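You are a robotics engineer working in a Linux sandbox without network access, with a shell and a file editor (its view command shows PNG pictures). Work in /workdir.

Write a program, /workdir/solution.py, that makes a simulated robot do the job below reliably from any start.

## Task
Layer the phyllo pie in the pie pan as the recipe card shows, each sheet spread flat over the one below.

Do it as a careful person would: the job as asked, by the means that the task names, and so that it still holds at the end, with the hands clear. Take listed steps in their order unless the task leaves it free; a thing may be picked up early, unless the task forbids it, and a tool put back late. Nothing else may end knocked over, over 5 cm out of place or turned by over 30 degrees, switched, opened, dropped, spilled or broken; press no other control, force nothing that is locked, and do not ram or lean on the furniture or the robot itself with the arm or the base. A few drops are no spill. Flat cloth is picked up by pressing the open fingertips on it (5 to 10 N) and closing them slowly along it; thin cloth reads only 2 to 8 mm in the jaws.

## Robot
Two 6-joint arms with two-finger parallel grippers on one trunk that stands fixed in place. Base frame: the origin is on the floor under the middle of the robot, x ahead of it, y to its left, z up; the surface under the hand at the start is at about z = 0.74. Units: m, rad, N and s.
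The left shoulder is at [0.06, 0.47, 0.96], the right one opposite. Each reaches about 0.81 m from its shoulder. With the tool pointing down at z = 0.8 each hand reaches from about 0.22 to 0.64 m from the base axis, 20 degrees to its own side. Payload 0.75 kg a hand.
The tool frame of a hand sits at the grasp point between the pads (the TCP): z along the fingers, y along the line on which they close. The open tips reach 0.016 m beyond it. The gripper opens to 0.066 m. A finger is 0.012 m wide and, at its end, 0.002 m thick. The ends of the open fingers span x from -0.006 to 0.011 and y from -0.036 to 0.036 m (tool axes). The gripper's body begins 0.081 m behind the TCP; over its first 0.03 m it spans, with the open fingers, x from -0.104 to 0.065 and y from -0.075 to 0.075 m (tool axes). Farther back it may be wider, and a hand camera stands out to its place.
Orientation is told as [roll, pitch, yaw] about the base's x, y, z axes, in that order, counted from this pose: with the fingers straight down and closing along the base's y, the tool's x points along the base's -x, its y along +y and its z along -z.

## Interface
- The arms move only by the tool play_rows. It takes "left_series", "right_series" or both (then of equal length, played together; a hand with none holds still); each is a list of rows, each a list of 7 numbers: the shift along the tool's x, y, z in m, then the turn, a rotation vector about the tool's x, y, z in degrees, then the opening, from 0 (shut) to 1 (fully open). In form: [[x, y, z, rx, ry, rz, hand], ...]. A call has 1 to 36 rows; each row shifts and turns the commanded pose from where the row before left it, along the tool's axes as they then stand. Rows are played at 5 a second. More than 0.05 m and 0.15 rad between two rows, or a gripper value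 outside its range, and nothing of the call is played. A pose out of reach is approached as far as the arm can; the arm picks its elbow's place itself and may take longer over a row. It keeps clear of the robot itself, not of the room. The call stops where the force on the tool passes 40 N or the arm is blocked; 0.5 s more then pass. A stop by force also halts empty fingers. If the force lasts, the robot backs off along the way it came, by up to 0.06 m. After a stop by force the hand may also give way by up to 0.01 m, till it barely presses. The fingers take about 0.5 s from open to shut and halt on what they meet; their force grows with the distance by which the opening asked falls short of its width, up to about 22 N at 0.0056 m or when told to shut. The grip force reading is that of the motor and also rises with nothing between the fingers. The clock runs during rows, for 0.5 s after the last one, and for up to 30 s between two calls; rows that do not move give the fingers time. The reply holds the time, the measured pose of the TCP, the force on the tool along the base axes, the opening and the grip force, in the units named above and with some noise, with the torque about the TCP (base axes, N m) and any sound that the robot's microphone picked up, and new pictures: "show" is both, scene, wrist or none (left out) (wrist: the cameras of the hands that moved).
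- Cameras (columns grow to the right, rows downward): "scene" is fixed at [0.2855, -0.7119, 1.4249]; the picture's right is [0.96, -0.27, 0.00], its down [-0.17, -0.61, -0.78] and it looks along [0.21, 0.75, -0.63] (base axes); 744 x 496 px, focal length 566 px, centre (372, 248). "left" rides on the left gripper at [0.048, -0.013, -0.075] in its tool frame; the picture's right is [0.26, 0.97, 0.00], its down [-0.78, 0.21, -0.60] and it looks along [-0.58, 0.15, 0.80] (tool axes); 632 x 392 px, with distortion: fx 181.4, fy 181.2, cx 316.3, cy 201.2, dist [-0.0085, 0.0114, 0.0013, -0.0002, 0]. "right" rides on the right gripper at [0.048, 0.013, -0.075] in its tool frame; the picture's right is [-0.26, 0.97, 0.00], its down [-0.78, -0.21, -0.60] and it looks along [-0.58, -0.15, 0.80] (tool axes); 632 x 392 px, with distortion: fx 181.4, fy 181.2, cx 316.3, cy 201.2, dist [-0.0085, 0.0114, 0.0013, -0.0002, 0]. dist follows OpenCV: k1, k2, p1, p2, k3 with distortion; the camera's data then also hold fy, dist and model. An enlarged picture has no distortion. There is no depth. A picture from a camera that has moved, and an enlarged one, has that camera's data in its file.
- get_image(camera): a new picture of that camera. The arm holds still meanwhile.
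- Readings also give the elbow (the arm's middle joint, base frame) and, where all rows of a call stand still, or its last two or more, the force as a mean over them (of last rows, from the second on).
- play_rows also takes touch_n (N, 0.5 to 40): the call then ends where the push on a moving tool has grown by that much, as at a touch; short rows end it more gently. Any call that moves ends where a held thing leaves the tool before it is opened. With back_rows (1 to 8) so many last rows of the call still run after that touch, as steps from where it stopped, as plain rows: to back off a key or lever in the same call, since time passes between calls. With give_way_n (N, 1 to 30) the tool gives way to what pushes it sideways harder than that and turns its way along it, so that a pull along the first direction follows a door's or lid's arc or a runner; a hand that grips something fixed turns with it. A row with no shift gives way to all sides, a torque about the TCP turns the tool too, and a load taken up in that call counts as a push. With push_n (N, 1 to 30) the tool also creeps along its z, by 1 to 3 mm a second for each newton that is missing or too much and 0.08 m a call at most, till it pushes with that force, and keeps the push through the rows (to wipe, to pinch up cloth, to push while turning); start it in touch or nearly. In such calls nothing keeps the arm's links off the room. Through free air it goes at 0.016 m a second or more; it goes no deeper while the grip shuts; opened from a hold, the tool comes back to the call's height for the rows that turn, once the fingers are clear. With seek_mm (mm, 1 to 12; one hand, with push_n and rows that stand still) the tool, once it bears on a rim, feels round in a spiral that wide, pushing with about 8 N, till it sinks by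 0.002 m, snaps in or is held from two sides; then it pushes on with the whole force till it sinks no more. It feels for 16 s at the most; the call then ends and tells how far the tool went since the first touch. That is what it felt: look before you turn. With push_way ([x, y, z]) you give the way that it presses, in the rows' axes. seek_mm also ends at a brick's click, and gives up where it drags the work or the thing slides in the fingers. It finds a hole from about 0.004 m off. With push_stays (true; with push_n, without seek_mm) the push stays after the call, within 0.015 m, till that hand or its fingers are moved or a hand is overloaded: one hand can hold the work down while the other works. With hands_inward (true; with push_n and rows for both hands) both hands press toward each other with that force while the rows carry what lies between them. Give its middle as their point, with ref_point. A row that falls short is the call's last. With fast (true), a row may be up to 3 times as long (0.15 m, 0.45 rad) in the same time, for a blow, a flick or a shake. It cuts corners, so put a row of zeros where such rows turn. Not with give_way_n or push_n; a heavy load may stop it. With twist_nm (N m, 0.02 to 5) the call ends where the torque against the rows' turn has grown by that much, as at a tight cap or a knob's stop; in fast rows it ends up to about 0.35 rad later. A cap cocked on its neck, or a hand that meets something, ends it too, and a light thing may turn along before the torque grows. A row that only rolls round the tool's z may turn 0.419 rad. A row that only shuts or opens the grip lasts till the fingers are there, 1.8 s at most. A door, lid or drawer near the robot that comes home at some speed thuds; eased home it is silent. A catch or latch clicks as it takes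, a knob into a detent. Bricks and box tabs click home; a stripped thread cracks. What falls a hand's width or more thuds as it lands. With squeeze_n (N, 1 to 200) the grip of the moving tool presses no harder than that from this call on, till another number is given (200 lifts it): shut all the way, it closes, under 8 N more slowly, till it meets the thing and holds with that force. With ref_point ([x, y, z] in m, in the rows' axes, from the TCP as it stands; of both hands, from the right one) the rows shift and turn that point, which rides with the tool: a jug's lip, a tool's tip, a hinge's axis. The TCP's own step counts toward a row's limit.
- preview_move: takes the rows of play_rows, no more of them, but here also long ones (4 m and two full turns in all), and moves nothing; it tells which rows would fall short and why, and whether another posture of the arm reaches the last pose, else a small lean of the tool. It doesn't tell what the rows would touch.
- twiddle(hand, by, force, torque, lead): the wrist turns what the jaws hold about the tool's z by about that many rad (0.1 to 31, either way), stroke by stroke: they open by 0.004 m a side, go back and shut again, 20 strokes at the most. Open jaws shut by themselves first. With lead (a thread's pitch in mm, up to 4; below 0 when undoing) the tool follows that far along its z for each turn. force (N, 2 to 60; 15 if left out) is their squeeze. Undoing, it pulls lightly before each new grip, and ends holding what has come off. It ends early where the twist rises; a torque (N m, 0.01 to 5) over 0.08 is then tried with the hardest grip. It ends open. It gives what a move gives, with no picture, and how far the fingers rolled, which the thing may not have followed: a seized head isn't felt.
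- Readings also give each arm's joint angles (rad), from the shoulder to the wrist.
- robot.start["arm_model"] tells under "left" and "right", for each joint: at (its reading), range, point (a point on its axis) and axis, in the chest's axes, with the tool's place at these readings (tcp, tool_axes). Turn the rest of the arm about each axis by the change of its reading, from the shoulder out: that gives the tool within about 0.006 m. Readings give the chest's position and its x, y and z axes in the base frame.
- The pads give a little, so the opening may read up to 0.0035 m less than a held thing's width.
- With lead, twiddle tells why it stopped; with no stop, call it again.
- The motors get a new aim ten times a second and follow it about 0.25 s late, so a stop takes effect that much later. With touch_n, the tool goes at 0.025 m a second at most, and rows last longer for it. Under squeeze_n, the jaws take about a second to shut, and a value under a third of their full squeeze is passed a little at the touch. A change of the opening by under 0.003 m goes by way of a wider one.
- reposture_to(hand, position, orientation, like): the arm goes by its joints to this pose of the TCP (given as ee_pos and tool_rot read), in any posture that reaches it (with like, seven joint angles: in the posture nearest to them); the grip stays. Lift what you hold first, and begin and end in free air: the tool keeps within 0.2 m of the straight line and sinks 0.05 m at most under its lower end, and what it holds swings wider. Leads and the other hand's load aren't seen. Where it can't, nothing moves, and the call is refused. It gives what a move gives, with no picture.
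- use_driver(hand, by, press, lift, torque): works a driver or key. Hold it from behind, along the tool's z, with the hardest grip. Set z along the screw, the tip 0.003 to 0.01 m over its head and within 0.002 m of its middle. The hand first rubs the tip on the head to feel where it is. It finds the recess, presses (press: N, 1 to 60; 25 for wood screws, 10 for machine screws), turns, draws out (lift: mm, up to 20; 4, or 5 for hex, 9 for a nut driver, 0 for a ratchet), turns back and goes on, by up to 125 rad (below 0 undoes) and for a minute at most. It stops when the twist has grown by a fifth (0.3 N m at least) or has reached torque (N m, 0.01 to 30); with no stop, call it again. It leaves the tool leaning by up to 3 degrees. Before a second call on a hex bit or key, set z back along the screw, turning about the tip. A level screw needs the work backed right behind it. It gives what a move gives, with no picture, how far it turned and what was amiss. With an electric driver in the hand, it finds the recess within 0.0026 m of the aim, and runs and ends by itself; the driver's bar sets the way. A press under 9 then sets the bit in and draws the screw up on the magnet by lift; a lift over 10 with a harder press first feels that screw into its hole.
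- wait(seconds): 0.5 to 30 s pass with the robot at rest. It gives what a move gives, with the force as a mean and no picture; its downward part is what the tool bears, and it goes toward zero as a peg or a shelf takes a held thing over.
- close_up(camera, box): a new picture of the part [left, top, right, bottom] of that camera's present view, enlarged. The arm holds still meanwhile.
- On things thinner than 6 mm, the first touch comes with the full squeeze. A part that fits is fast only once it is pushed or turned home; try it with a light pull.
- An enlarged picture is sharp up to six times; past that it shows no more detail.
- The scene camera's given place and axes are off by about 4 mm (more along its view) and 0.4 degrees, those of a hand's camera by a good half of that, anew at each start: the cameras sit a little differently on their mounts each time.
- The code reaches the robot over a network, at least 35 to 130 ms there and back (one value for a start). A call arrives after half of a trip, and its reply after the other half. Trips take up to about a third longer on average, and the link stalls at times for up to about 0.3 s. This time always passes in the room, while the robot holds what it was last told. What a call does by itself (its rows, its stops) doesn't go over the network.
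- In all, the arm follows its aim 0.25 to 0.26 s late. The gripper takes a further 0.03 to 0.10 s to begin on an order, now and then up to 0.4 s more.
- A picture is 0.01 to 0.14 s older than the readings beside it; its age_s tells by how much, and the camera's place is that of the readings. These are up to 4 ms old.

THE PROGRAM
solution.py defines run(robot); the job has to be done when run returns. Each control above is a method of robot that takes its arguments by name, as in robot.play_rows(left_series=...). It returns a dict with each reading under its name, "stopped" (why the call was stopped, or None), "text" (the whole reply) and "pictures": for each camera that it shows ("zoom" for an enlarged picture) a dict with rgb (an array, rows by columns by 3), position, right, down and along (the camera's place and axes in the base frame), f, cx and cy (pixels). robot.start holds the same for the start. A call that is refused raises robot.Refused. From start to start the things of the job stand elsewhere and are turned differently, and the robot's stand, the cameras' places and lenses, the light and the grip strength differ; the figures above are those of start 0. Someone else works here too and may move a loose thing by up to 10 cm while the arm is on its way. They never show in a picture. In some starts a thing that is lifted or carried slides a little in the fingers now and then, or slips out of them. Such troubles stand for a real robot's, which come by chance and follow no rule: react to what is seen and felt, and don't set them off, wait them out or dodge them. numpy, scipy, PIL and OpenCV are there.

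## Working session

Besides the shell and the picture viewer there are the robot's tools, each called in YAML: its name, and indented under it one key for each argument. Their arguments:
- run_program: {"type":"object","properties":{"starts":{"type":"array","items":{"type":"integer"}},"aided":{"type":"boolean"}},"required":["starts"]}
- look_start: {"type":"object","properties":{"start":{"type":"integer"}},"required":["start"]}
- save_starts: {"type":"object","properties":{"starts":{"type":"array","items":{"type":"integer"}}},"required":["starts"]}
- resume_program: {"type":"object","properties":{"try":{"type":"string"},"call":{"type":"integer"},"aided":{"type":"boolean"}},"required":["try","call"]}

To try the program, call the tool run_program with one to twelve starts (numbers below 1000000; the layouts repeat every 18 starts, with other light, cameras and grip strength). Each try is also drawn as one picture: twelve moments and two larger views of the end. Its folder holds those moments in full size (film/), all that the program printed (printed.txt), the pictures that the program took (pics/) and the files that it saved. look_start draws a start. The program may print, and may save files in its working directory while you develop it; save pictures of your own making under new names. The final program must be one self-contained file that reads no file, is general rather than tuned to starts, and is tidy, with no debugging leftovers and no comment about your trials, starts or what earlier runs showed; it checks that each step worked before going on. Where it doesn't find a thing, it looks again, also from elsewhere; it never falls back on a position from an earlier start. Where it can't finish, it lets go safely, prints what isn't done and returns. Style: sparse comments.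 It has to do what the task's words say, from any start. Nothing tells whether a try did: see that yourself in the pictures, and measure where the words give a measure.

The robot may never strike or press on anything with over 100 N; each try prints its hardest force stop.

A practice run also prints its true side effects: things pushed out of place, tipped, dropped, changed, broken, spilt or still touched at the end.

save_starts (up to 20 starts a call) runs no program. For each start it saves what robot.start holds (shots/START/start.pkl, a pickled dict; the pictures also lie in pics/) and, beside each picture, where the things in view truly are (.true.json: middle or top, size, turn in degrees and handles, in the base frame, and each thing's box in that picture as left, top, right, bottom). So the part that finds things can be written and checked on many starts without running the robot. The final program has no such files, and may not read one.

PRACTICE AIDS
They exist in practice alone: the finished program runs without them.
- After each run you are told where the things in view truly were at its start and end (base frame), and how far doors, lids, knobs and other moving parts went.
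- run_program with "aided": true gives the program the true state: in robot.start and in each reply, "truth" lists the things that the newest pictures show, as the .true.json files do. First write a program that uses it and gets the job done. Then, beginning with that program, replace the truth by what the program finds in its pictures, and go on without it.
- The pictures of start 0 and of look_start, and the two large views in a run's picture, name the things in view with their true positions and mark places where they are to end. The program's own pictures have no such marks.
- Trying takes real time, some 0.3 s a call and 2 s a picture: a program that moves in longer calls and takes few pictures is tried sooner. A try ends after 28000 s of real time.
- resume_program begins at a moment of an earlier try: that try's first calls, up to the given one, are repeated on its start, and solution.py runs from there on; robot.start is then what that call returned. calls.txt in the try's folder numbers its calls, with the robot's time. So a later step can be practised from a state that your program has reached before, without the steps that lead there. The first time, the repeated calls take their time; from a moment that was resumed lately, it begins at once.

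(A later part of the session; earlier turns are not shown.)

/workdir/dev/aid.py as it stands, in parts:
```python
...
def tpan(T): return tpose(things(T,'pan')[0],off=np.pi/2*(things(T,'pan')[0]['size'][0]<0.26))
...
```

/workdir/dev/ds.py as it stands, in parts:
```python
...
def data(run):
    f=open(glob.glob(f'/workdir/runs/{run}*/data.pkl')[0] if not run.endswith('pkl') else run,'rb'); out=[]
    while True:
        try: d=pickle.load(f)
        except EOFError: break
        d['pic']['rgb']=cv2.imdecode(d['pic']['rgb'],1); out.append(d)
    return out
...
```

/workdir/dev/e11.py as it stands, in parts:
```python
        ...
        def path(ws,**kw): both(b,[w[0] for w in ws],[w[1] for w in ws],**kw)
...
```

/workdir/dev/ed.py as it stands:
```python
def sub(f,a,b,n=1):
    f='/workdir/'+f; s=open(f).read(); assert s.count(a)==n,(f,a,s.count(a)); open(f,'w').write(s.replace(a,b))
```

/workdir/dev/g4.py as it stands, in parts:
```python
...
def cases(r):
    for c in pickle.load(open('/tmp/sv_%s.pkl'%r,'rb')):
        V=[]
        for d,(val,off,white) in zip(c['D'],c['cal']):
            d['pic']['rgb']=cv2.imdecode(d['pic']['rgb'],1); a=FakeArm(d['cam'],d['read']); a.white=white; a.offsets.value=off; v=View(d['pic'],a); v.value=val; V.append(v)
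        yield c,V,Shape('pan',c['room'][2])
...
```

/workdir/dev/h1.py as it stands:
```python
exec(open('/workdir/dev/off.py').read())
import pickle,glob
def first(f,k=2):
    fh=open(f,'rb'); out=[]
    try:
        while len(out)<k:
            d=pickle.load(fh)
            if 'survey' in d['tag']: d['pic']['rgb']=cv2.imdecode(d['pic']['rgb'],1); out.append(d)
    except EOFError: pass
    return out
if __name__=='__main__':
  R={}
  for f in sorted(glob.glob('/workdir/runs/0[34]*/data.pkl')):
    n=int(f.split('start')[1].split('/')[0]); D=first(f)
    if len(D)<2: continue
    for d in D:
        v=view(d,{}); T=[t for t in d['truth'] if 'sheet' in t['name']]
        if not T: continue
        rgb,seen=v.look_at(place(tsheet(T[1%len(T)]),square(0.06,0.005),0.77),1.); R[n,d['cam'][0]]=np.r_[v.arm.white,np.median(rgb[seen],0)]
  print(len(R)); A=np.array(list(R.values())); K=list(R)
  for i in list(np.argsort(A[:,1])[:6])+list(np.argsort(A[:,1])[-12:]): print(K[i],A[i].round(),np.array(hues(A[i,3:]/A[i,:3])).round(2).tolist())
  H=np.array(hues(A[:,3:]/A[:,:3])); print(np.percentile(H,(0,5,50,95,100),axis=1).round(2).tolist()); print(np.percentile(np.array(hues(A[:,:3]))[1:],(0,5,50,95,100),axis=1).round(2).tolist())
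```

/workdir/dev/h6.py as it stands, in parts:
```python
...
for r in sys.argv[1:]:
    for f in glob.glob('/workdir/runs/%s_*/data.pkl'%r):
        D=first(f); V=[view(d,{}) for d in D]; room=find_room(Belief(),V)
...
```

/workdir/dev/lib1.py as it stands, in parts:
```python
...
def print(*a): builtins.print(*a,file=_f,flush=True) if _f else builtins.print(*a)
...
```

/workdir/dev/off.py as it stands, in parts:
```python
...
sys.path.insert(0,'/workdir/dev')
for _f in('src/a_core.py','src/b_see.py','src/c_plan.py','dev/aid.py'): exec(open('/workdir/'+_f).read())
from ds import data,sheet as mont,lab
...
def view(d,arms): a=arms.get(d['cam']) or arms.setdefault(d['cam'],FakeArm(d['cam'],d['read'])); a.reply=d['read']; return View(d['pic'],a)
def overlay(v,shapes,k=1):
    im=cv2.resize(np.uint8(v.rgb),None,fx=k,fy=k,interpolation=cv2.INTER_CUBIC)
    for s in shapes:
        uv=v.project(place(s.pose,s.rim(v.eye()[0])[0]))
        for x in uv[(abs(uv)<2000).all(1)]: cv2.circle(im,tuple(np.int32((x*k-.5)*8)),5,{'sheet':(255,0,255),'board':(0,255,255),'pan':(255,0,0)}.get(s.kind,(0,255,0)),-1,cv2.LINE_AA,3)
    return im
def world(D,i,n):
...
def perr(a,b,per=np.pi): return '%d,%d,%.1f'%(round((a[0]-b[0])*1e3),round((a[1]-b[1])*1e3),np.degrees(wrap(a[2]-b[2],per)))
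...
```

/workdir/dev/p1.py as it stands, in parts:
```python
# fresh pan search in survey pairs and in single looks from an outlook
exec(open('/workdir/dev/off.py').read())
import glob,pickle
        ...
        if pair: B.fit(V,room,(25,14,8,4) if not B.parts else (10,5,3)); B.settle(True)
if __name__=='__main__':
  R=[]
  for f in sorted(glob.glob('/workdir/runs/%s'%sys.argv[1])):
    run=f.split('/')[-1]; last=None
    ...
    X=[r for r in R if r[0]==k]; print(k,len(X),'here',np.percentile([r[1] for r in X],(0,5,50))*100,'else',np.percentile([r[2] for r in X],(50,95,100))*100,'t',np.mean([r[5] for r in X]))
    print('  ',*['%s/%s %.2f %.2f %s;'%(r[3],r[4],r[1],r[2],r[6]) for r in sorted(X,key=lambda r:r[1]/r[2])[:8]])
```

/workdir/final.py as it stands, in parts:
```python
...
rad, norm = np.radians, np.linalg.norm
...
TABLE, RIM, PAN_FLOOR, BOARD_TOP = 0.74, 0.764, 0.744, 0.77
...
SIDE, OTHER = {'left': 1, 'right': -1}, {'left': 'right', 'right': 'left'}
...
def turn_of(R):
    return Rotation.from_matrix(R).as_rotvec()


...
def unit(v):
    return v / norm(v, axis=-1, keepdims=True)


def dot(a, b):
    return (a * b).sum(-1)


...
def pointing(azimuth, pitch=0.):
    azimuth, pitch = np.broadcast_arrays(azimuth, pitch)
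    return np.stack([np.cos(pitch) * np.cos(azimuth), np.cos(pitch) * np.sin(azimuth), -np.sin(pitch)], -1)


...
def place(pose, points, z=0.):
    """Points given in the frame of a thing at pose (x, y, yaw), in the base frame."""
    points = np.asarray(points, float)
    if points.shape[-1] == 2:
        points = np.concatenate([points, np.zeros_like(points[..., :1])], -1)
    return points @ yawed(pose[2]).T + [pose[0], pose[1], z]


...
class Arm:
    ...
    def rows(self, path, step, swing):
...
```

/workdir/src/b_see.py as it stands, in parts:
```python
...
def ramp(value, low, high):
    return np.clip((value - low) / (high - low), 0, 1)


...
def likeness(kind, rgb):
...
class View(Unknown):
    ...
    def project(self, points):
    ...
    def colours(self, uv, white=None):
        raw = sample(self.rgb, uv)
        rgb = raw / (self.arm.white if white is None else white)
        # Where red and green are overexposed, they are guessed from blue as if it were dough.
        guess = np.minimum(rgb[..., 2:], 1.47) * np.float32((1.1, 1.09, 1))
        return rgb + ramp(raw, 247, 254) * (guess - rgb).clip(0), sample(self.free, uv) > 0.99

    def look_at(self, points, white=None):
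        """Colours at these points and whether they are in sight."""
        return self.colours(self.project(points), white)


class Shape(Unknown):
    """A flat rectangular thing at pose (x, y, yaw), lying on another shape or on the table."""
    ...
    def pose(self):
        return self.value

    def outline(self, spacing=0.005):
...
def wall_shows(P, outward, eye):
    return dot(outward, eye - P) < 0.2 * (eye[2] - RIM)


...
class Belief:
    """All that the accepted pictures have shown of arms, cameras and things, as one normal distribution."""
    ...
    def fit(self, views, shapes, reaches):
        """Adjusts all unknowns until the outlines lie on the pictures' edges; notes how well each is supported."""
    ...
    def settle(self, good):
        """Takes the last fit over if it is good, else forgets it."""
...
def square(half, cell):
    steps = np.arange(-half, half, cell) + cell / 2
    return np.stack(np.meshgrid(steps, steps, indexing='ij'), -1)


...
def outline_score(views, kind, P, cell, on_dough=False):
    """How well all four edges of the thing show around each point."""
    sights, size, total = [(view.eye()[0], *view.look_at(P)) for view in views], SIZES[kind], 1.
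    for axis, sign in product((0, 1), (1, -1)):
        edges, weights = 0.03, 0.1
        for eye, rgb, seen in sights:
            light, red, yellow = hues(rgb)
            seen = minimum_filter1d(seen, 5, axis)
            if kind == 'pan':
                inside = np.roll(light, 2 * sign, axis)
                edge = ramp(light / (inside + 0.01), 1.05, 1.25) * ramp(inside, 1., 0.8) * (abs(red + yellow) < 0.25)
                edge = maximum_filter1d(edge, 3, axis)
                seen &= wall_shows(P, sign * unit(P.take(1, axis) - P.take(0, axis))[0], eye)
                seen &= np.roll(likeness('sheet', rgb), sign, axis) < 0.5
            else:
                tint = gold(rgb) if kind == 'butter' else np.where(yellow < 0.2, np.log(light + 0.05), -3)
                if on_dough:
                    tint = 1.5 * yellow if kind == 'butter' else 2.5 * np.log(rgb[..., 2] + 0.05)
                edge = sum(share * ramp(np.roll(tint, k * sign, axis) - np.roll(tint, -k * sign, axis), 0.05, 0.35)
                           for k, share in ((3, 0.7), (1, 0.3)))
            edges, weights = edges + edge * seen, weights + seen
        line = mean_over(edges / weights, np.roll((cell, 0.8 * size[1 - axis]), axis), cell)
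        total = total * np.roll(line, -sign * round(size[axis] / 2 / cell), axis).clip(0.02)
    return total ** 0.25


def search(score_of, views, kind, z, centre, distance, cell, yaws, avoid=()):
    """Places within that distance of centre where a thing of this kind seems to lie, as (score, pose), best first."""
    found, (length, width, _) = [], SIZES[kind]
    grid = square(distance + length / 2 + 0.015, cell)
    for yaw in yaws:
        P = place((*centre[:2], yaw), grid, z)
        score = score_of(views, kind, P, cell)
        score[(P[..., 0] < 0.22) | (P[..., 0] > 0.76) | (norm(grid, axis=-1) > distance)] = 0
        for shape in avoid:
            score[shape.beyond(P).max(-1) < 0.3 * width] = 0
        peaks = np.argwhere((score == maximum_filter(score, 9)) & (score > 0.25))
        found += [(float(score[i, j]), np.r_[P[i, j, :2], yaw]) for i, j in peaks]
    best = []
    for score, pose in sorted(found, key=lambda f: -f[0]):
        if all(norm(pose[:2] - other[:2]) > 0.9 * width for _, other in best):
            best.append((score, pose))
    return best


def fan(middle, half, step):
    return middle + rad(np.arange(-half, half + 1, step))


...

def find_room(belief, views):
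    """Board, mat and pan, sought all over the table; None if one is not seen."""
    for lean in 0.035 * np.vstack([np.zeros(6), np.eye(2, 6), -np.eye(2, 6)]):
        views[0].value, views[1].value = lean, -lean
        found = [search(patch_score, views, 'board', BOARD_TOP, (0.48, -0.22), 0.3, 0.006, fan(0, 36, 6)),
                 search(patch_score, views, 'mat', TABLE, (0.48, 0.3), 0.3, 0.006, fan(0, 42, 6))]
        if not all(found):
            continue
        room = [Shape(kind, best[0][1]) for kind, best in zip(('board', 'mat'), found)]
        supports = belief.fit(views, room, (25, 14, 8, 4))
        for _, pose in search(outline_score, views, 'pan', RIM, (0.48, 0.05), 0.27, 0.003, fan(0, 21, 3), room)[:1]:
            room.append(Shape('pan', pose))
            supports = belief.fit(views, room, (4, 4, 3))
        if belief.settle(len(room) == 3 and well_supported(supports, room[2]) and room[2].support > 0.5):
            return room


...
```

```bash
cd /workdir; export OMP_NUM_THREADS=1 OPENBLAS_NUM_THREADS=1; python - <<'E'
import sys; sys.path.insert(0,'dev')
from ed import sub
f='src/b_see.py'
sub(f,"""        if all(norm(pose[:2] - other[:2]) > 0.9 * width for _, other in best):""","""        if all(norm(pose[:2] - other[:2]) > (0.015 if kind == 'pan' else 0.9 * width) for _, other in best):""")
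sub(f,'''def find_room(belief, views):''','''def find_pan(belief, views, boards, known=None):
    """The pan whose outline fits best: the known one, unless it has clearly been moved."""
    def support(pan):
        belief.fit(views, boards + [pan], (4, 4, 3))
        belief.settle(False)
        return pan.support + 0.12 * (pan is known)

    if known and support(known) > 0.85:
        return known
    around = (known.pose, 0.13) if known else ((0.48, 0.05), 0.27)
    found = search(outline_score, views, 'pan', RIM, *around, 0.003, fan(0, 24, 3), boards)
    return max(filter(None, [known] + [Shape('pan', pose) for _, pose in found[:5]]), key=support, default=None)


def find_room(belief, views):''')
E
cat > dev/p2.py <<'E'
# pan tracking: true belief and a displaced one
exec(open('/workdir/dev/off.py').read())
import glob,pickle,copy
rng=np.random.default_rng(1)
def replay(run):
    D=data(run); n=int(run.split('start')[1]); arms={}; B=Belief(); room=None; last=''
    for i,(a,b) in enumerate(zip(D,D[1:])):
        pair='survey' in a['tag'] and a['cam']=='left' and b['cam']=='right' and b['tag']==a['tag']
        if not pair and not('survey' not in a['tag'] and a['n'] and a['read'][a['cam']+'_ee_pos'][2]>1.1): continue
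        V=[view(x,arms) for x in([a,b] if pair else [a])]; T=world(D,i,n)
        if room is None: room=find_room(B,V); continue
        yield a['tag'],B,V,room,tpan(T)
        if pair: B.fit(V,room,(10,5,3)); B.settle(True)
if __name__=='__main__':
  R=[]
  for f in sorted(glob.glob('/workdir/runs/%s'%sys.argv[1])):
    run=f.split('/')[-1]; lastp=0
    for tag,B,V,room,tp in replay(run):
        kind='pair' if len(V)==2 else 'drag' if 'drag' in tag else 'grip'
        if kind!='grip' and rng.random()>0.3: continue
        pan=room[2]; t0=time.time(); p=find_pan(B,V,room[:2],pan); s0=pan.support; t1=time.time()-t0
        if p is not pan: print(run[9:],tag,'MOVED?',perr(p.pose,pan.pose),'%.2f %.2f'%(s0,p.support),'truth',perr(tp,pan.pose))
        keep=pan.guess.copy(); d=np.r_[rng.uniform(0.025,0.1)*pointing(rng.uniform(0,7))[:2],rng.normal(0,0.03)]; pan.value=pan.guess=keep+d
        q=find_pan(B,V,room[:2],pan); s1=pan.support; B.fit(V,room[:2]+[q],(4,4,3)); e=norm((q.pose-keep)[:2]); B.settle(False); pan.value=pan.guess=keep
        R.append((kind,s0,s1,e,t1))
        if e>0.012 and p is pan and kind!='drag': print(run[9:],tag,'not followed',(d[:2]*1e3).round(),'old %.2f true %.2f'%(s1,s0),'kept' if q is pan else 'other %.2f e%d'%(q.support,e*1e3))
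  for k in('pair','grip','drag'):
    X=np.array([r[1:] for r in R if r[0]==k])
    if len(X): print(k,len(X),'true',np.percentile(X[:,0],(0,5,50))*100,'moved',np.percentile(X[:,1],(50,95,100))*100,'followed',(X[:,2]<0.012).mean().round(2),'err',np.percentile(X[:,2],(50,80))*1e3,'t',X[:,3].mean().round(2))
E
python dev/p2.py '051_*' > /tmp/a.txt & python dev/p2.py '042_*' > /tmp/b.txt; wait; tail -25 /tmp/a.txt;  tail -25 /tmp/b.txt
```

```text
135 04close MOVED? -13,65,0.8 0.32 0.92 truth -22,51,-2.2
135 26survey MOVED? -31,67,1.5 0.35 0.90 truth -30,53,-1.5
135 30close MOVED? -25,64,1.7 0.43 0.82 truth -32,54,-1.3
135 33survey MOVED? -24,69,-1.2 0.47 0.90 truth -32,54,-1.2
135 45close not followed [-63. -48.] old 0.06 true 0.72 other 0.83 e68
135 47survey MOVED? -25,70,2.1 0.50 0.93 truth -33,54,-0.9
146 19close not followed [-7. 30.] old 0.87 true 0.90 kept
45 19close not followed [34. 14.] old 0.38 true 0.80 other 0.90 e37
45 38close not followed [ -1. -85.] old 0.31 true 0.90 other 0.92 e36
pair 24 true [34.6 47.8 94.4] moved [16.  58.9 67.9] followed 0.88 err [0.8 2.5] t 0.14
grip 24 true [31.7 47.  86.3] moved [15.4 57.  86.8] followed 0.75 err [ 1.8 32.9] t 0.1
67 04close not followed [60. 16.] old 0.38 true 0.67 other 0.75 e69
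67 05drag MOVED? 69,0,4.1 0.65 0.79 truth -5,0,0.1
67 19close MOVED? 62,-4,1.0 0.69 0.86 truth -3,-3,0.0
67 34close MOVED? 12,-8,9.9 0.71 0.89 truth -3,-4,-0.1
68 04close not followed [ 66. -13.] old 0.82 true 0.93 kept
68 05drag MOVED? 74,68,14.3 0.53 0.69 truth 3,-2,0.3
70 39drag MOVED? -6,-1,5.0 0.54 0.68 truth -12,-9,1.0
pair 42 true [74.2 75.7 94.5] moved [14.3 50.2 63.5] followed 1.0 err [0.5 1.2] t 0.04
grip 36 true [60.8 68.6 89.4] moved [17.3 45.2 82.1] followed 0.92 err [1.7 2.7] t 0.08
drag 74 true [46.4 56.5 84.1] moved [12.2 43.  52.2] followed 0.89 err [2.4 3.7] t 0.15
```

```bash
cd /workdir; export OMP_NUM_THREADS=1 OPENBLAS_NUM_THREADS=1; cat > dev/p3.py <<'E'
exec(open('/workdir/dev/p2.py').read().split("if __name__")[0])
ims=[]
for run,tags in [('042_start67',('04close','19close','34close')),('051_start45',('19close',)),('051_start146',('19close',)),('042_start68',('04close',))]:
    for tag,B,V,room,tp in replay(run):
        if tag in tags:
            p=find_pan(B,V,room[:2],room[2]); B.fit(V,room[:2]+[p],(4,4,3)); im=overlay(V[0],[p],3); B.settle(False)
            c=np.int32(V[0].project(place(room[2].pose,(0,0),RIM))*3); ims.append(lab(im[max(c[1]-220,0):c[1]+200,c[0]-280:c[0]+280],run[9:]+' '+tag))
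mont(ims,3,520)
E
python dev/p3.py
```

```text
(no output)
```

View /tmp/m.png

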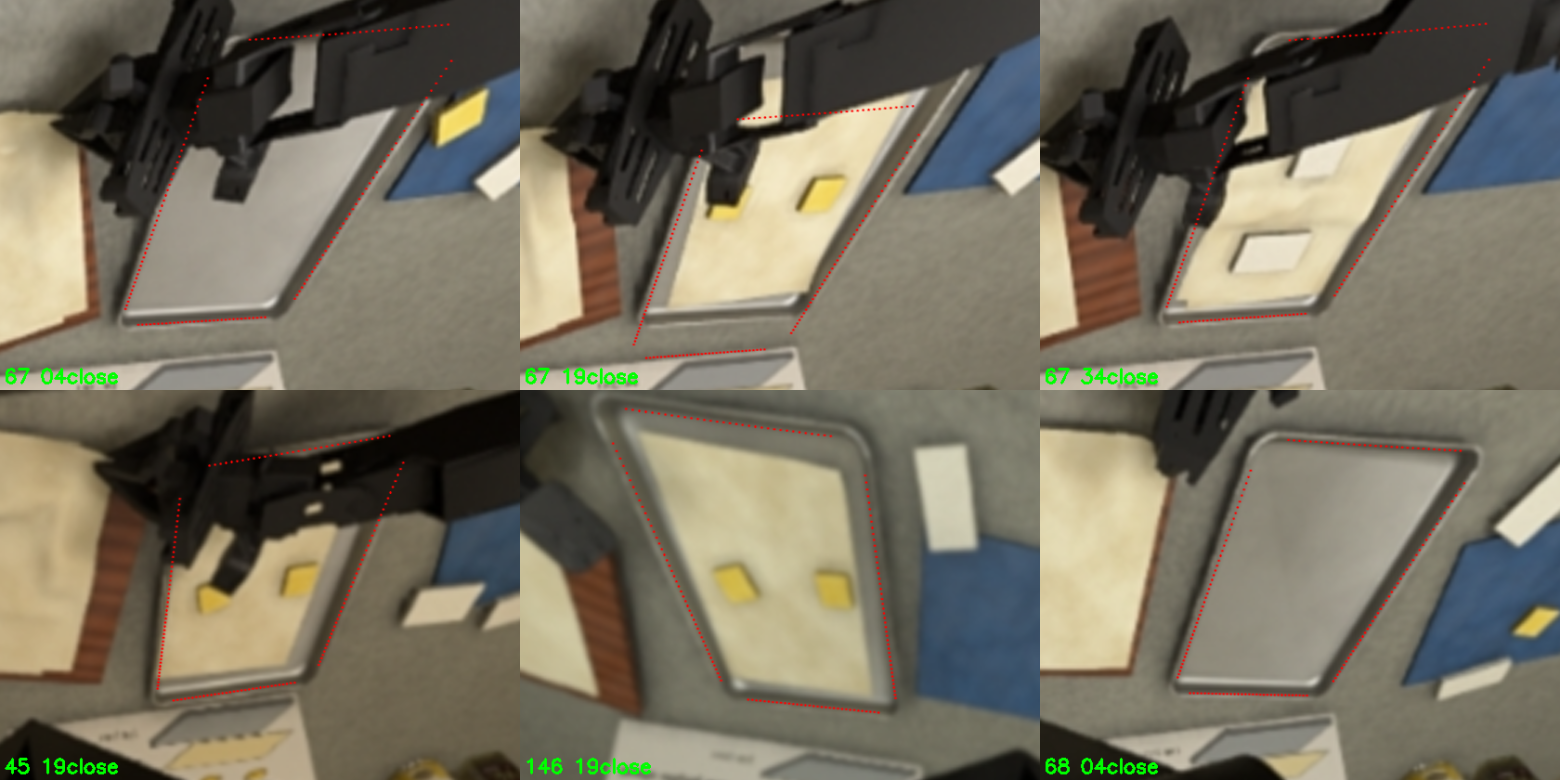

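```bash
cd /workdir; export OMP_NUM_THREADS=1 OPENBLAS_NUM_THREADS=1; cat > dev/p4.py <<'E'
exec(open('/workdir/dev/p2.py').read().split("if __name__")[0])
def changed(before,after,pan,d=np.zeros(3)):
    points,normals=pan.outline()
    Q=points[:,None]+normals[:,None]*np.arange(-0.02,0.009,0.002)[:,None]
    (old,seen),(new,_)=before.colours(before.project(place(pan.pose,Q,RIM))),after.colours(before.project(place(pan.pose+d,Q,RIM)))
    old,new=old[...,1],new[...,1]
    clear=seen.all(1)&(new.min(1)>0.8*np.minimum(old.min(1),0.7))
    a,b=(unit(x[clear]-x[clear].mean(1,keepdims=True)) for x in(old,new))
    return (dot(a,b)<0.6).sum()/(clear.sum()+10),clear.mean()
R=[]
for f in sorted(sum((glob.glob('/workdir/runs/%s_*'%r) for r in sys.argv[1:]),[])):
    run=f.split('/')[-1]; D=data(run); arms={}; B=Belief(); room=None
    for a,b in zip(D,D[1:]):
        if 'survey' in a['tag'] and a['cam']=='left' and b['cam']=='right' and b['tag']==a['tag']:
            V=[view(x,arms) for x in(a,b)]
            if room is None: room=find_room(B,V)
            elif room: B.fit(V,room,(10,5,3)); B.settle(True)
        elif room and 'close' in a['tag'] and a['read'][a['cam']+'_ee_pos'][2]>1.1:
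            v=view(a,arms); o=V[a['cam']=='right']
            M=[changed(o,v,room[2],np.r_[rng.uniform(0.025,0.1)*pointing(rng.uniform(0,7))[:2],0])[0] for _ in range(10)]
            R.append((*changed(o,v,room[2]),run[1:3]+'_'+run[9:]+'/'+a['tag'][:2],M))
print(len(R),*['%.2f %.2f %s;'%r[:3] for r in sorted(R)[-7:]]); print('moved',np.percentile([r[3] for r in R],(0,1,5,25,50))*100,'clear',np.percentile([r[1] for r in R],(0,5,50))*100)
E
python dev/p4.py 051 039 043 > /tmp/a.txt & python dev/p4.py 042 038 > /tmp/b.txt; wait; tail -25 /tmp/a.txt;  tail -25 /tmp/b.txt
```

```text
74 0.47 0.99 51_45/04; 0.54 0.87 39_33/04; 0.59 0.99 51_147/04; 0.60 0.65 51_148/04; 0.62 0.68 43_112/26; 0.74 0.50 51_150/04; 0.80 0.99 51_135/04;
moved [23.  32.8 42.8 60.8 70.4] clear [46.8 52.3 92.7]
71 0.30 0.96 42_95/04; 0.31 0.93 42_87/04; 0.33 1.00 38_45/04; 0.34 0.70 42_61/04; 0.39 0.99 42_68/04; 0.43 0.89 38_41/04; 0.66 0.47 42_60/04;
moved [11.6 28.1 42.4 60.  69.2] clear [46.2 52.2 90.5]
```

```bash
cd /workdir; export OMP_NUM_THREADS=1 OPENBLAS_NUM_THREADS=1; cat > dev/p5.py <<'E'
exec(open('/workdir/dev/p2.py').read().split("if __name__")[0])
ims=[]
for run in('051_start147','051_start150','042_start60','051_start135'):
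    D=data(run); arms={}; V=[view(x,arms) for x in D[3:5]]; room=find_room(Belief(),V)
    a=[a for a in D if 'close' in a['tag'] and a['read'][a['cam']+'_ee_pos'][2]>1.1][0]; v=view(a,arms); o=V[a['cam']=='right']
    print(run,(v.position-o.position)*1e3,np.degrees(turn_of(v.axes.T@o.axes))*10)
    v.value=o.value; P=place(room[2].pose,square(0.19,0.001)[::-1,::-1],RIM); x,y=(np.uint8(w.look_at(P,1.)[0]) for w in(o,v)); ims+=[np.vstack([x,y,np.uint8((128+2*(y*1.-x)).clip(0,255))])]
mont(ims,4,330)
E
python dev/p5.py
```

```text
051_start147 [-0.8  1.4  2.2] [-3.9 -2.9  0.2]
051_start150 [-0.7 -1.5  2.4] [ 4.3 -1.8 -0.4]
042_start60 [-0.9 -1.1  2.7] [ 3.3 -2.2  0.1]
051_start135 [-0.7 -1.1  1.5] [ 2.2 -1.8  0.2]
```

View /tmp/m.png

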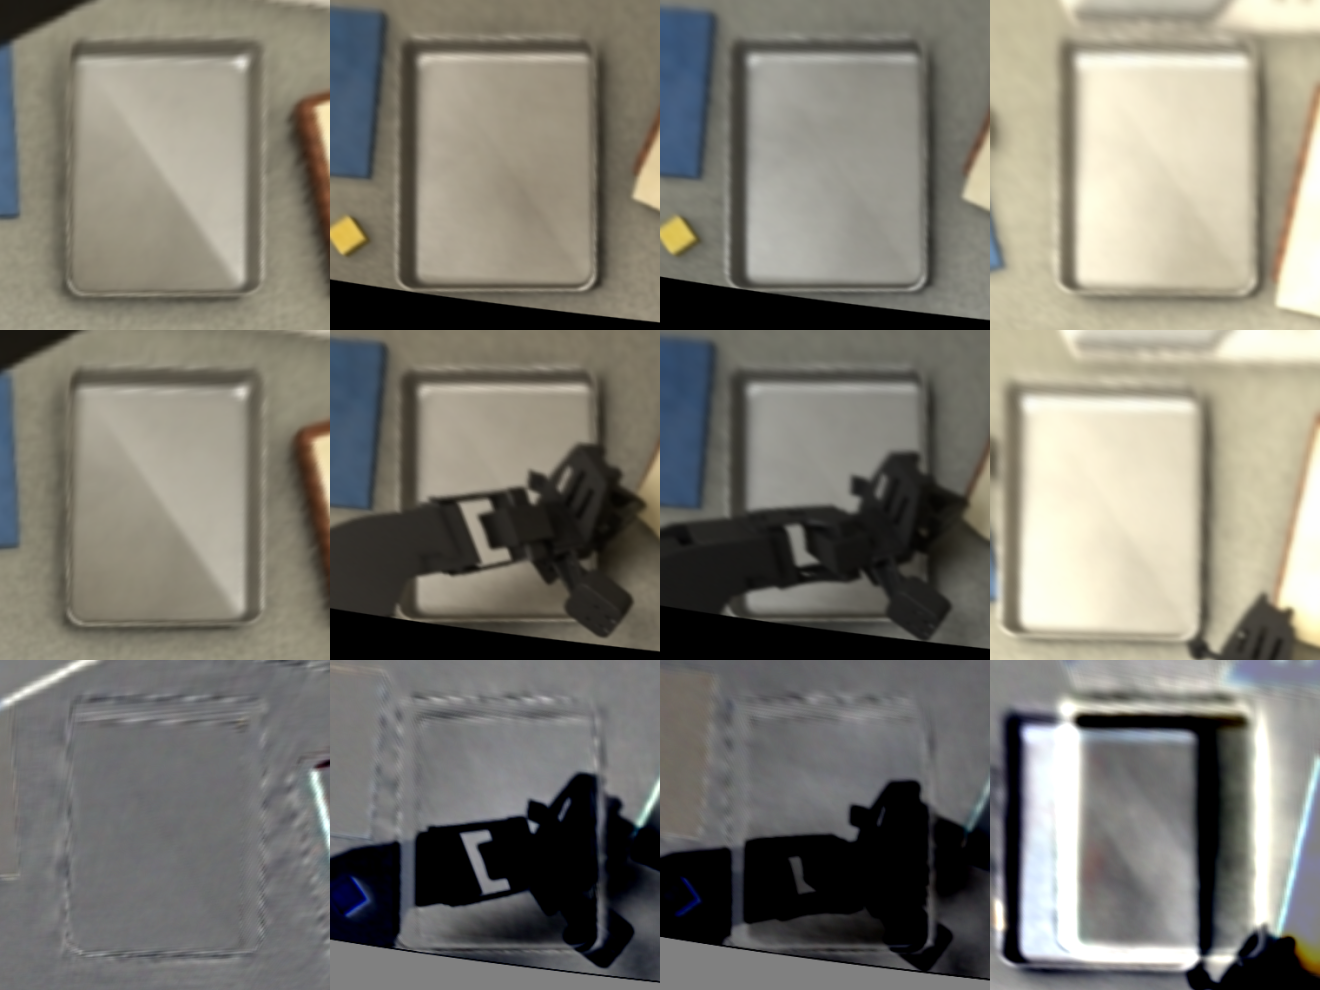

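```bash
cd /workdir; export OMP_NUM_THREADS=1 OPENBLAS_NUM_THREADS=1; python - <<'E'
s=open('dev/p4.py').read(); a=s.index('def changed'); b=s.index('R=[]')
s=s[:a]+'''def changed(before,after,pan,d=np.zeros(3)):
    after.value=before.value
    points,normals=pan.outline()
    Q=points[:,None]+normals[:,None]*np.arange(-0.03,0.015,0.003)[:,None]
    (old,seen),(new,_)=before.look_at(place(pan.pose,Q,RIM)),after.look_at(place(pan.pose+d,Q,RIM))
    old,new=old[...,1],new[...,1]
    clear=seen.all(1)&(new.min(1)>0.8*np.minimum(old.min(1),0.7))
    a,b=(unit(x[clear]-x[clear].mean(1,keepdims=True)) for x in(old,new))
    return (dot(a,b)<0.6).sum()/(clear.sum()+10),clear.mean()
'''+s[b:]
open('dev/p4.py','w').write(s)
E
python dev/p4.py 051 039 043 > /tmp/a.txt & python dev/p4.py 042 038 > /tmp/b.txt; wait; tail -25 /tmp/a.txt;  tail -25 /tmp/b.txt
```

```text
74 0.05 0.46 51_150/04; 0.05 0.46 39_48/38; 0.06 0.61 39_42/19; 0.06 0.89 39_49/42; 0.10 0.53 39_42/34; 0.14 0.79 51_148/38; 0.89 0.99 51_135/04;
moved [25.  32.5 40.1 59.6 71.5] clear [45.6 51.6 91.1]
71 0.03 0.62 42_78/19; 0.03 0.61 38_46/34; 0.04 0.65 38_45/34; 0.04 0.70 38_40/04; 0.06 0.68 38_40/19; 0.07 0.59 42_66/04; 0.12 0.74 42_67/19;
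moved [ 9.6 24.7 40.9 61.1 70.6] clear [41.8 49.7 88. ]
```

```bash
cd /workdir; export OMP_NUM_THREADS=1 OPENBLAS_NUM_THREADS=1; cat > dev/p6.py <<'E'
exec(open('/workdir/dev/p2.py').read().split("if __name__")[0])
R=[];K=[]
for f in sorted(sum((glob.glob('/workdir/runs/%s_*'%r) for r in sys.argv[1:]),[])):
    run=f.split('/')[-1]; D=data(run); arms={}; B=Belief(); room=None; n=int(run.split('start')[1]); k=0
    for i,(a,b) in enumerate(zip(D,D[1:])):
        if not('survey' in a['tag'] and a['cam']=='left' and b['cam']=='right' and b['tag']==a['tag']): continue
        V=[view(x,arms) for x in(a,b)]; tp=tpan(world(D,i,n)); k+=1
        if room is None: room=find_room(B,V); off=room[2].pose-tp
        else:
            if norm((room[2].pose-off-tp)[:2])>0.015: print(run,a['tag'],'pan moved; support of old',B.fit(V,room,(10,5,3))[:,2].round(2)*100); B.settle(False)
            else:
                keep=room[2].guess.copy(); room[2].value=room[2].guess=keep+np.r_[rng.uniform(0.025,0.1)*pointing(rng.uniform(0,7))[:2],0]; B.fit(V,room,(10,5,3)); s=room[2].support; B.settle(False); room[2].value=room[2].guess=keep
                B.fit(V,room,(10,5,3)); B.settle(True); K.append((room[2].support,s))
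        if k not in(1,2,5,9): continue
        C=[]
        for s,p in search(outline_score,V,'pan',RIM,(0.48,0.05),0.27,0.003,fan(0,24,3),room[:2])[:5]:
            pan=Shape('pan',p); B.fit(V,room[:2]+[pan],(4,4,3)); C.append((s,pan.support,norm((pan.pose-off-tp)[:2])<0.012)); B.settle(False)
        R.append((run[1:3]+'_'+run[9:]+'/'+a['tag'][:2],C))
print(len(R),'known support true/moved',np.percentile(K,(0,2,50,95,99,100),axis=0).T*100)
for name,key in(('score',lambda c:c[0]),('support',lambda c:c[1]),('sum',lambda c:c[0]+c[1])):
    M=sorted((round(max([key(c) for c in C if c[2]]+[0])-max([key(c) for c in C if not c[2]]+[0]),2),r) for r,C in R); print(name,*['%.2f %s;'%m for m in M[:6]])
E
python dev/p6.py 051 039 > /tmp/a.txt & python dev/p6.py 042 038 > /tmp/b.txt; wait; tail -25 /tmp/a.txt;  tail -25 /tmp/b.txt
```

```text
051_start135 06survey pan moved; support of old [22. 27.]
051_start135 07survey pan moved; support of old [23. 31.]
051_start135 11survey pan moved; support of old [25. 31.]
051_start135 15survey pan moved; support of old [18. 30.]
051_start135 19survey pan moved; support of old [40. 21.]
051_start135 22survey pan moved; support of old [0. 9.]
051_start135 26survey pan moved; support of old [0. 1.]
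051_start135 27survey pan moved; support of old [21. 23.]
051_start135 32survey pan moved; support of old [35. 60.]
051_start135 33survey pan moved; support of old [31. 57.]
051_start135 37survey pan moved; support of old [26. 25.]
051_start135 41survey pan moved; support of old [37. 53.]
051_start135 42survey pan moved; support of old [36. 65.]
051_start135 47survey pan moved; support of old [32.  9.]
051_start148 30survey pan moved; support of old [95. 93.]
051_start148 34survey pan moved; support of old [94. 93.]
051_start148 35survey pan moved; support of old [94. 87.]
051_start148 40survey pan moved; support of old [96. 93.]
80 known support true/moved [[68.5 73.7 92.8 97.1 97.5 98.1]
 [ 0.   0.2 14.4 64.1 77.3 86.2]]
score -0.62 51_148/15; -0.60 51_148/26; 0.00 51_45/26; 0.01 51_45/15; 0.02 51_135/01; 0.02 51_45/06;
support -0.93 51_148/26; -0.91 51_148/15; -0.08 51_146/01; -0.04 51_146/15; -0.01 51_135/01; -0.00 51_45/01;
sum -1.53 51_148/15; -1.53 51_148/26; 0.02 51_135/01; 0.02 51_45/26; 0.03 51_45/06; 0.04 51_45/01;
96 known support true/moved [[63.2 67.9 94.7 97.5 97.7 97.9]
 [ 0.   0.5 13.5 65.7 80.4 87.8]]
score -0.60 38_40/26; -0.01 38_45/15; -0.00 38_39/15; 0.00 38_45/06; 0.00 38_45/26; 0.01 38_39/26;
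support -0.97 38_40/26; -0.04 38_39/15; -0.01 38_45/15; 0.01 38_39/26; 0.02 38_45/06; 0.02 38_45/26;
sum -1.56 38_40/26; -0.02 38_39/15; -0.01 38_45/15; 0.02 38_39/26; 0.02 38_45/06; 0.02 38_45/26;
```

```bash
cd /workdir; export OMP_NUM_THREADS=1 OPENBLAS_NUM_THREADS=1; cat > dev/p7.py <<'E'
exec(open('/workdir/dev/p2.py').read().split("if __name__")[0])
ims=[]
for run in('051_start135','051_start45','038_start39'):
    D=data(run); arms={}; V=[view(x,arms) for x in D[3:5]]; B=Belief(); room=find_room(B,V); tp=tpan(world(D,0,int(run.split('start')[1]))); S=[]
    for s,p in search(outline_score,V,'pan',RIM,(0.48,0.05),0.27,0.003,fan(0,24,3),room[:2])[:4]:
        pan=Shape('pan',p); sup=B.fit(V,room[:2]+[pan],(4,4,3)); print(run,'%.2f'%s,perr(p,tp),'->',perr(pan.pose,tp),sup[:,2]*100); S.append(Shape('pan',pan.pose)); B.settle(False)
    f=[s for s in S if norm((s.pose-room[2].pose)[:2])>0.012][0]; f.kind='sheet'; f.rim=Shape('pan',f.pose).rim
    for v in V:
        im=overlay(v,[room[2],f],4); c=np.int32(v.project(place(room[2].pose,(0,0),RIM))*4); ims.append(im[max(c[1]-260,0):c[1]+220,c[0]-280:c[0]+280])
mont(ims[::2]+ims[1::2],3,520)
E
python dev/p7.py
```

```text
051_start135 0.54 6,9,2.0 -> 4,12,1.0 [90.8 91.7]
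051_start135 0.52 42,11,2.0 -> 41,13,0.9 [92.9 90.5]
051_start135 0.39 96,14,2.0 -> 91,14,0.8 [80.  69.4]
051_start135 0.35 67,12,-1.0 -> 41,13,0.8 [93.7 89.3]
051_start45 0.49 15,14,2.0 -> 12,15,0.9 [80.  90.5]
051_start45 0.45 54,13,2.0 -> 49,16,0.9 [80.5 89.3]
051_start45 0.34 105,16,2.0 -> 105,18,0.8 [69.  68.6]
051_start45 0.33 -266,-37,8.0 -> -273,-29,4.8 [42.6 42.3]
038_start39 0.57 16,-2,-2.0 -> 8,1,-1.3 [91.7 57.6]
038_start39 0.41 71,-2,-5.0 -> 71,1,-1.7 [78.4 49.4]
038_start39 0.33 199,7,4.0 -> 199,2,-1.4 [60.7 50. ]
038_start39 0.32 210,-15,-11.0 -> 211,-8,-6.8 [58.6 41.2]
```

View /tmp/m.png

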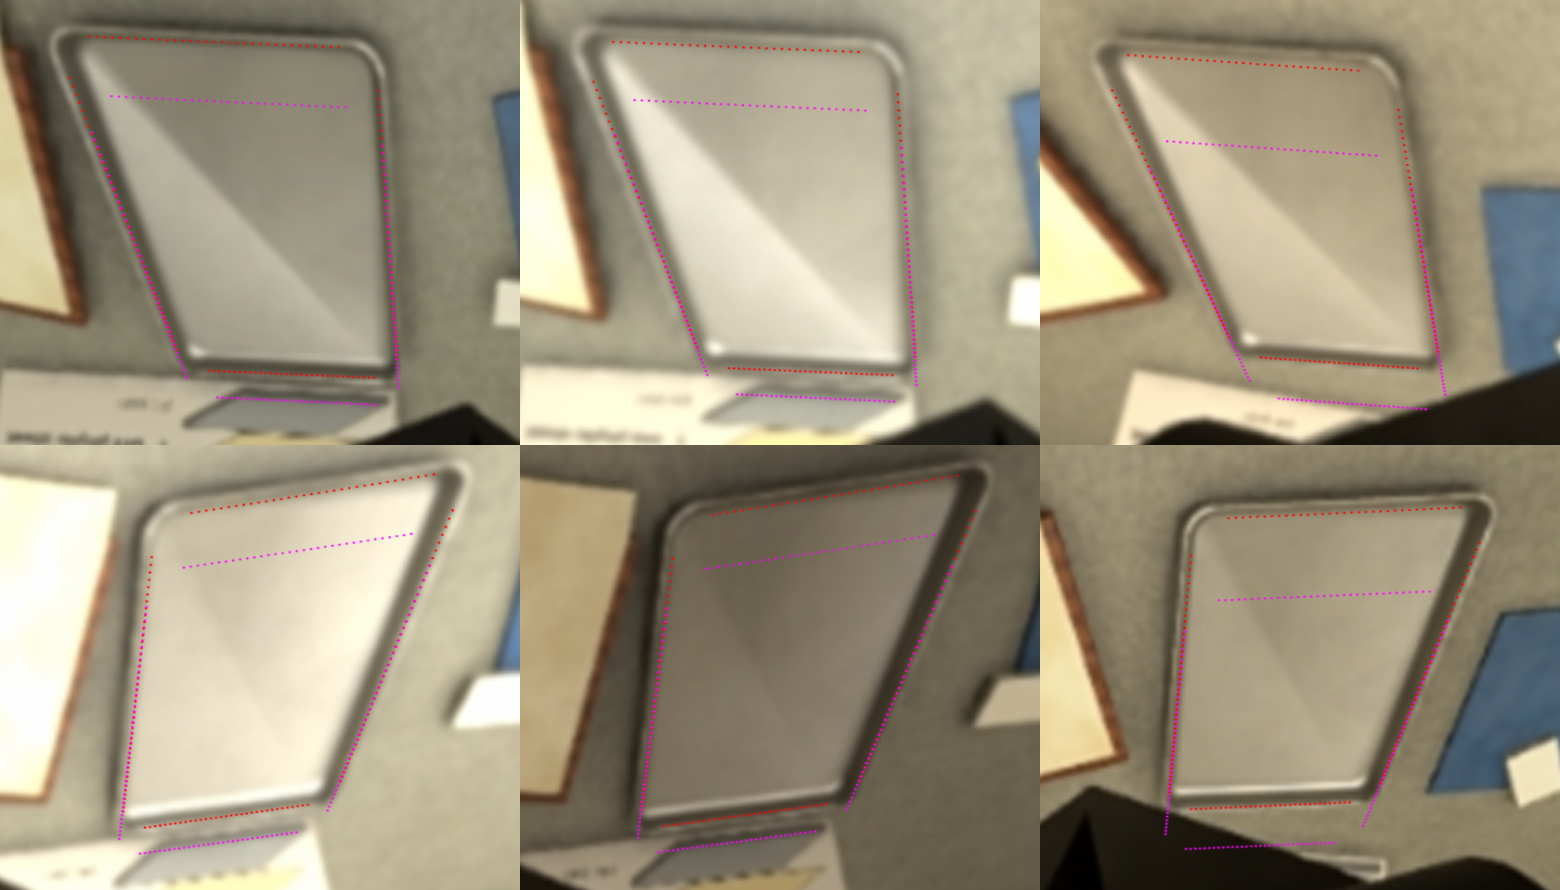

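```bash
cd /workdir; export OMP_NUM_THREADS=1 OPENBLAS_NUM_THREADS=1; cat > dev/p8.py <<'E'
exec(open('/workdir/dev/p2.py').read().split("if __name__")[0]); exec(open('/workdir/dev/h1.py').read().split("if __name__")[0].split('import pickle,glob')[1])
out=[]
for f in sorted(glob.glob('/workdir/runs/0[345]*/data.pkl')):
    run=f.split('/')[-2]; n=int(run.split('start')[1])
    if any(o['n']==n for o in out): continue
    D=first(f)
    if len(D)<2 or D[0]['read']['left_ee_pos'][2]<1.2: continue
    V=[view(d,{}) for d in D]; B=Belief(); room=find_room(B,V)
    if not room: print('none',run); continue
    T=D[0]['truth']+D[1]['truth']
    out.append(dict(n=n,run=run,tag='01',D=[{**d,'pic':{**d['pic'],'rgb':cv2.imencode('.png',d['pic']['rgb'])[1]}} for d in D],cal=[(v.value,v.arm.offsets.value,v.arm.white) for v in V],room=[s.pose for s in room],tp=tpan(T),F=[],sheets=0))
pickle.dump(out,open('/tmp/sv_first.pkl','wb')); print(len(out))
E
python dev/p8.py; cat > dev/p9.py <<'E'
exec(open('/workdir/dev/g4.py').read().split("if __name__")[0])
o=np.arange(-0.04,0.04,0.0005); rows=[]
for r in('first','042'):
  cols=[[],[],[],[]]
  for k,(c,V,pan) in enumerate(cases(r)):
    if r=='042' and k%2: continue
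    for j,v in enumerate(V):
        a=np.linspace(-0.07,0.07,30)[:,None]+0*o
        for m,Q in enumerate((np.stack([-0.142-o+0*a,a],-1),np.stack([a,SIDE[v.arm.side]*(0.1095+o+0*a)],-1))):
            rgb,seen=v.look_at(place(pan.pose,Q,RIM)); cols[2*m+j].append(np.where(seen.mean(0)>0.5,(rgb[...,1]*seen).sum(0)/np.maximum(seen.sum(0),1),0))
  rows.append(np.hstack([np.pad(np.array(x),((0,3),(0,6))) for x in cols]))
  print(r,np.median(cols[0],0)[50:130:4]*100,np.median(cols[1],0)[50:130:4]*100,sep='\n')
im=np.uint8((np.vstack(rows)*170).clip(0,255)); im=cv2.resize(im,None,fx=2,fy=6,interpolation=0); im[::8,160::332]=255; cv2.imwrite('/tmp/m.png',im)
E
python dev/p9.py
```

```text
54
first
[102.8 102.6 102.4 101.1  96.5  92.7  88.1  80.7  79.1  75.4  74.8  69.5  66.5  64.3  67.3  72.6  76.8  80.2  83.1  85.6]
[119.8 118.4 116.6 109.2 102.   90.2  77.   73.6  83.   83.   78.6  73.4  67.1  67.2  70.   74.9  78.1  80.9  82.9  85. ]
042
[131.6 119.8 109.8 106.9  97.4  92.   84.4  73.6  82.6  90.2  80.3  67.9  64.9  67.4  71.1  76.8  80.3  83.8  85.8  87.7]
[135.4 127.  114.1 106.4 101.3  91.9  82.2  74.5  83.9  89.5  76.6  66.6  65.   65.6  71.5  75.6  78.   79.1  81.6  82.7]
```

View /tmp/m.png

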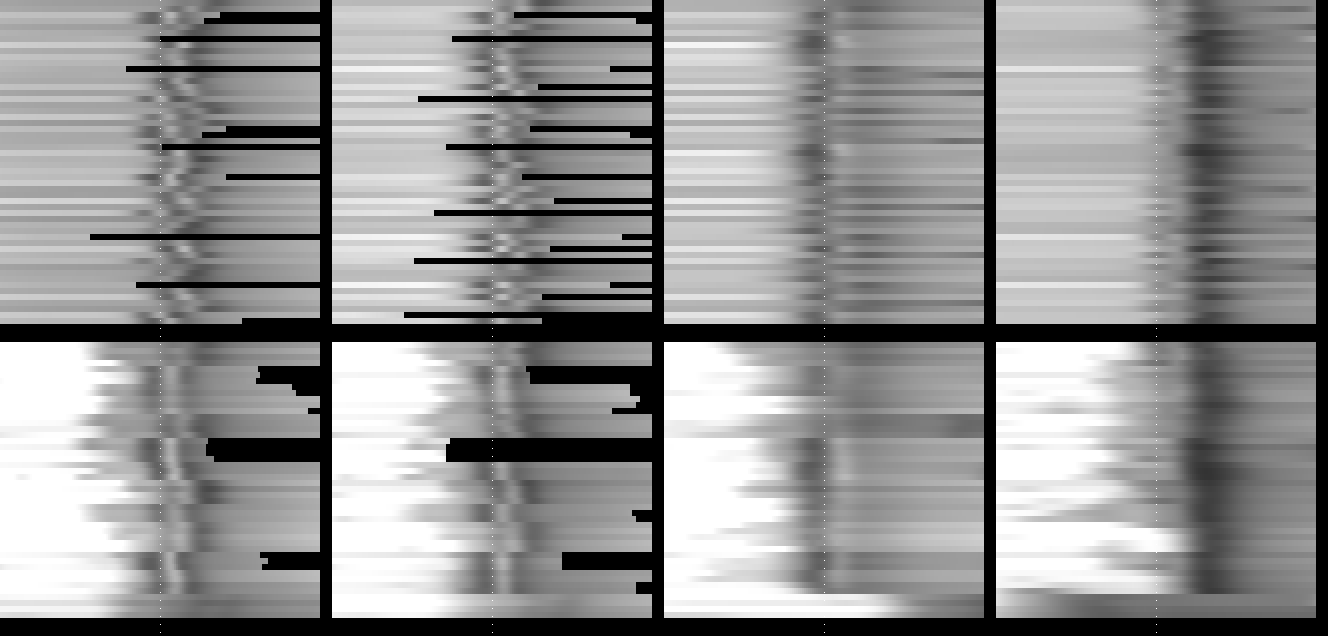

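```bash
cd /workdir; export OMP_NUM_THREADS=1 OPENBLAS_NUM_THREADS=1; python - <<'E'
import sys; sys.path.insert(0,'dev')
from ed import sub
f='src/b_see.py'
sub(f,"""                inside = np.roll(light, 2 * sign, axis)
                edge = ramp(light / (inside + 0.01), 1.05, 1.25) * ramp(inside, 1., 0.8) * (abs(red + yellow) < 0.25)
                edge = maximum_filter1d(edge, 3, axis)
                seen &= wall_shows(P, sign * unit(P.take(1, axis) - P.take(0, axis))[0], eye)
                seen &= np.roll(likeness('sheet', rgb), sign, axis) < 0.5
""","""                floor, wall, outside = (np.roll(light, k * sign, axis) + 0.01 for k in (6, 2, -3))
                inner = wall_shows(P, sign * unit(P.take(1, axis) - P.take(0, axis))[0], eye)
                bright, dark = np.where(inner, (light, wall), (floor, outside))
                edge = ramp(bright / dark, 1.05, 1.25) * ramp(dark, 1., 0.8) * (abs(red + yellow) < 0.25)
                edge = maximum_filter1d(edge, 3, axis)
                seen &= np.roll(likeness('sheet', rgb), sign, axis) < 0.5
""")
E
cat > dev/p10.py <<'E'
exec(open('/workdir/dev/g4.py').read().split("if __name__")[0])
for r in sys.argv[1:]:
  M=[]
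  for k,(c,V,pan) in enumerate(cases(r)):
    if r!='first' and (k%2 or c['run'][-3:] in('t95','116')): continue
    room=[Shape(k,p) for k,p in zip(('board','mat'),c['room'])]
    F=search(outline_score,V,'pan',RIM,(0.48,0.05),0.27,0.003,fan(0,21,3),room); d=[norm((p-pan.pose)[:2]) for _,p in F]
    a=max([f[0] for f,x in zip(F,d) if x<0.016]+[0]); b=max([f for f,x in zip(F,d) if x>=0.016]+[(0.25,pan.pose)],key=lambda f:f[0])
    M.append((a/b[0],a,c['run'][9:]+'/'+c['tag'][:2],perr(b[1],pan.pose)))
  print(r,len(M),'median %.2f %.2f min score %.2f'%(*np.median([m[:2] for m in M],0),min(m[1] for m in M)),*['%.2f %.2f %s %s;'%m for m in sorted(M)[:7]])
E
python dev/p10.py first 038 & python dev/p10.py 042 039; wait
```

```text
042 42 median 1.57 0.81 min score 0.53 1.26 0.53 70/40 1,-67,-1.2; 1.28 0.71 57/36 3,-27,0.3; 1.29 0.85 65/19 -44,-2,-1.2; 1.30 0.87 65/11 -44,-2,-1.2; 1.34 0.56 70/30 1,-67,-1.0; 1.41 0.65 87/36 75,-12,2.4; 1.42 0.69 57/26 4,-27,0.5;
039 48 median 1.49 0.73 min score 0.27 0.42 0.27 23/06 -3,29,-9.5; 0.43 0.31 23/15 2,28,-11.9; 0.46 0.31 41/11 -2,26,-11.0; 0.67 0.47 23/26 4,29,-11.3; 0.69 0.45 41/21 -4,25,-10.8; 0.69 0.48 41/30 0,28,-13.6; 0.71 0.38 23/36 0,27,-8.1;
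first 54 median 2.66 0.88 min score 0.73 1.99 0.76 66/01 15,-8,-11.0; 2.02 0.88 134/01 -4,-19,-11.1; 2.08 0.93 44/01 -5,-15,-10.6; 2.16 0.84 136/01 0,-19,15.0; 2.28 0.76 48/01 -135,-215,-17.1; 2.28 0.80 78/01 -2,16,16.7; 2.30 0.89 40/01 -5,-17,13.4;
038 46 median 1.60 0.73 min score 0.00 0.00 0.00 41/11 -2,24,-10.6; 0.42 0.31 41/30 -3,24,-10.0; 0.48 0.35 41/21 -3,25,-10.2; 0.75 0.49 45/11 -32,-4,4.2; 0.79 0.47 45/30 -34,-1,1.2; 0.81 0.49 45/21 -36,-2,-1.8; 1.13 0.60 37/30 -17,1,0.9;
```

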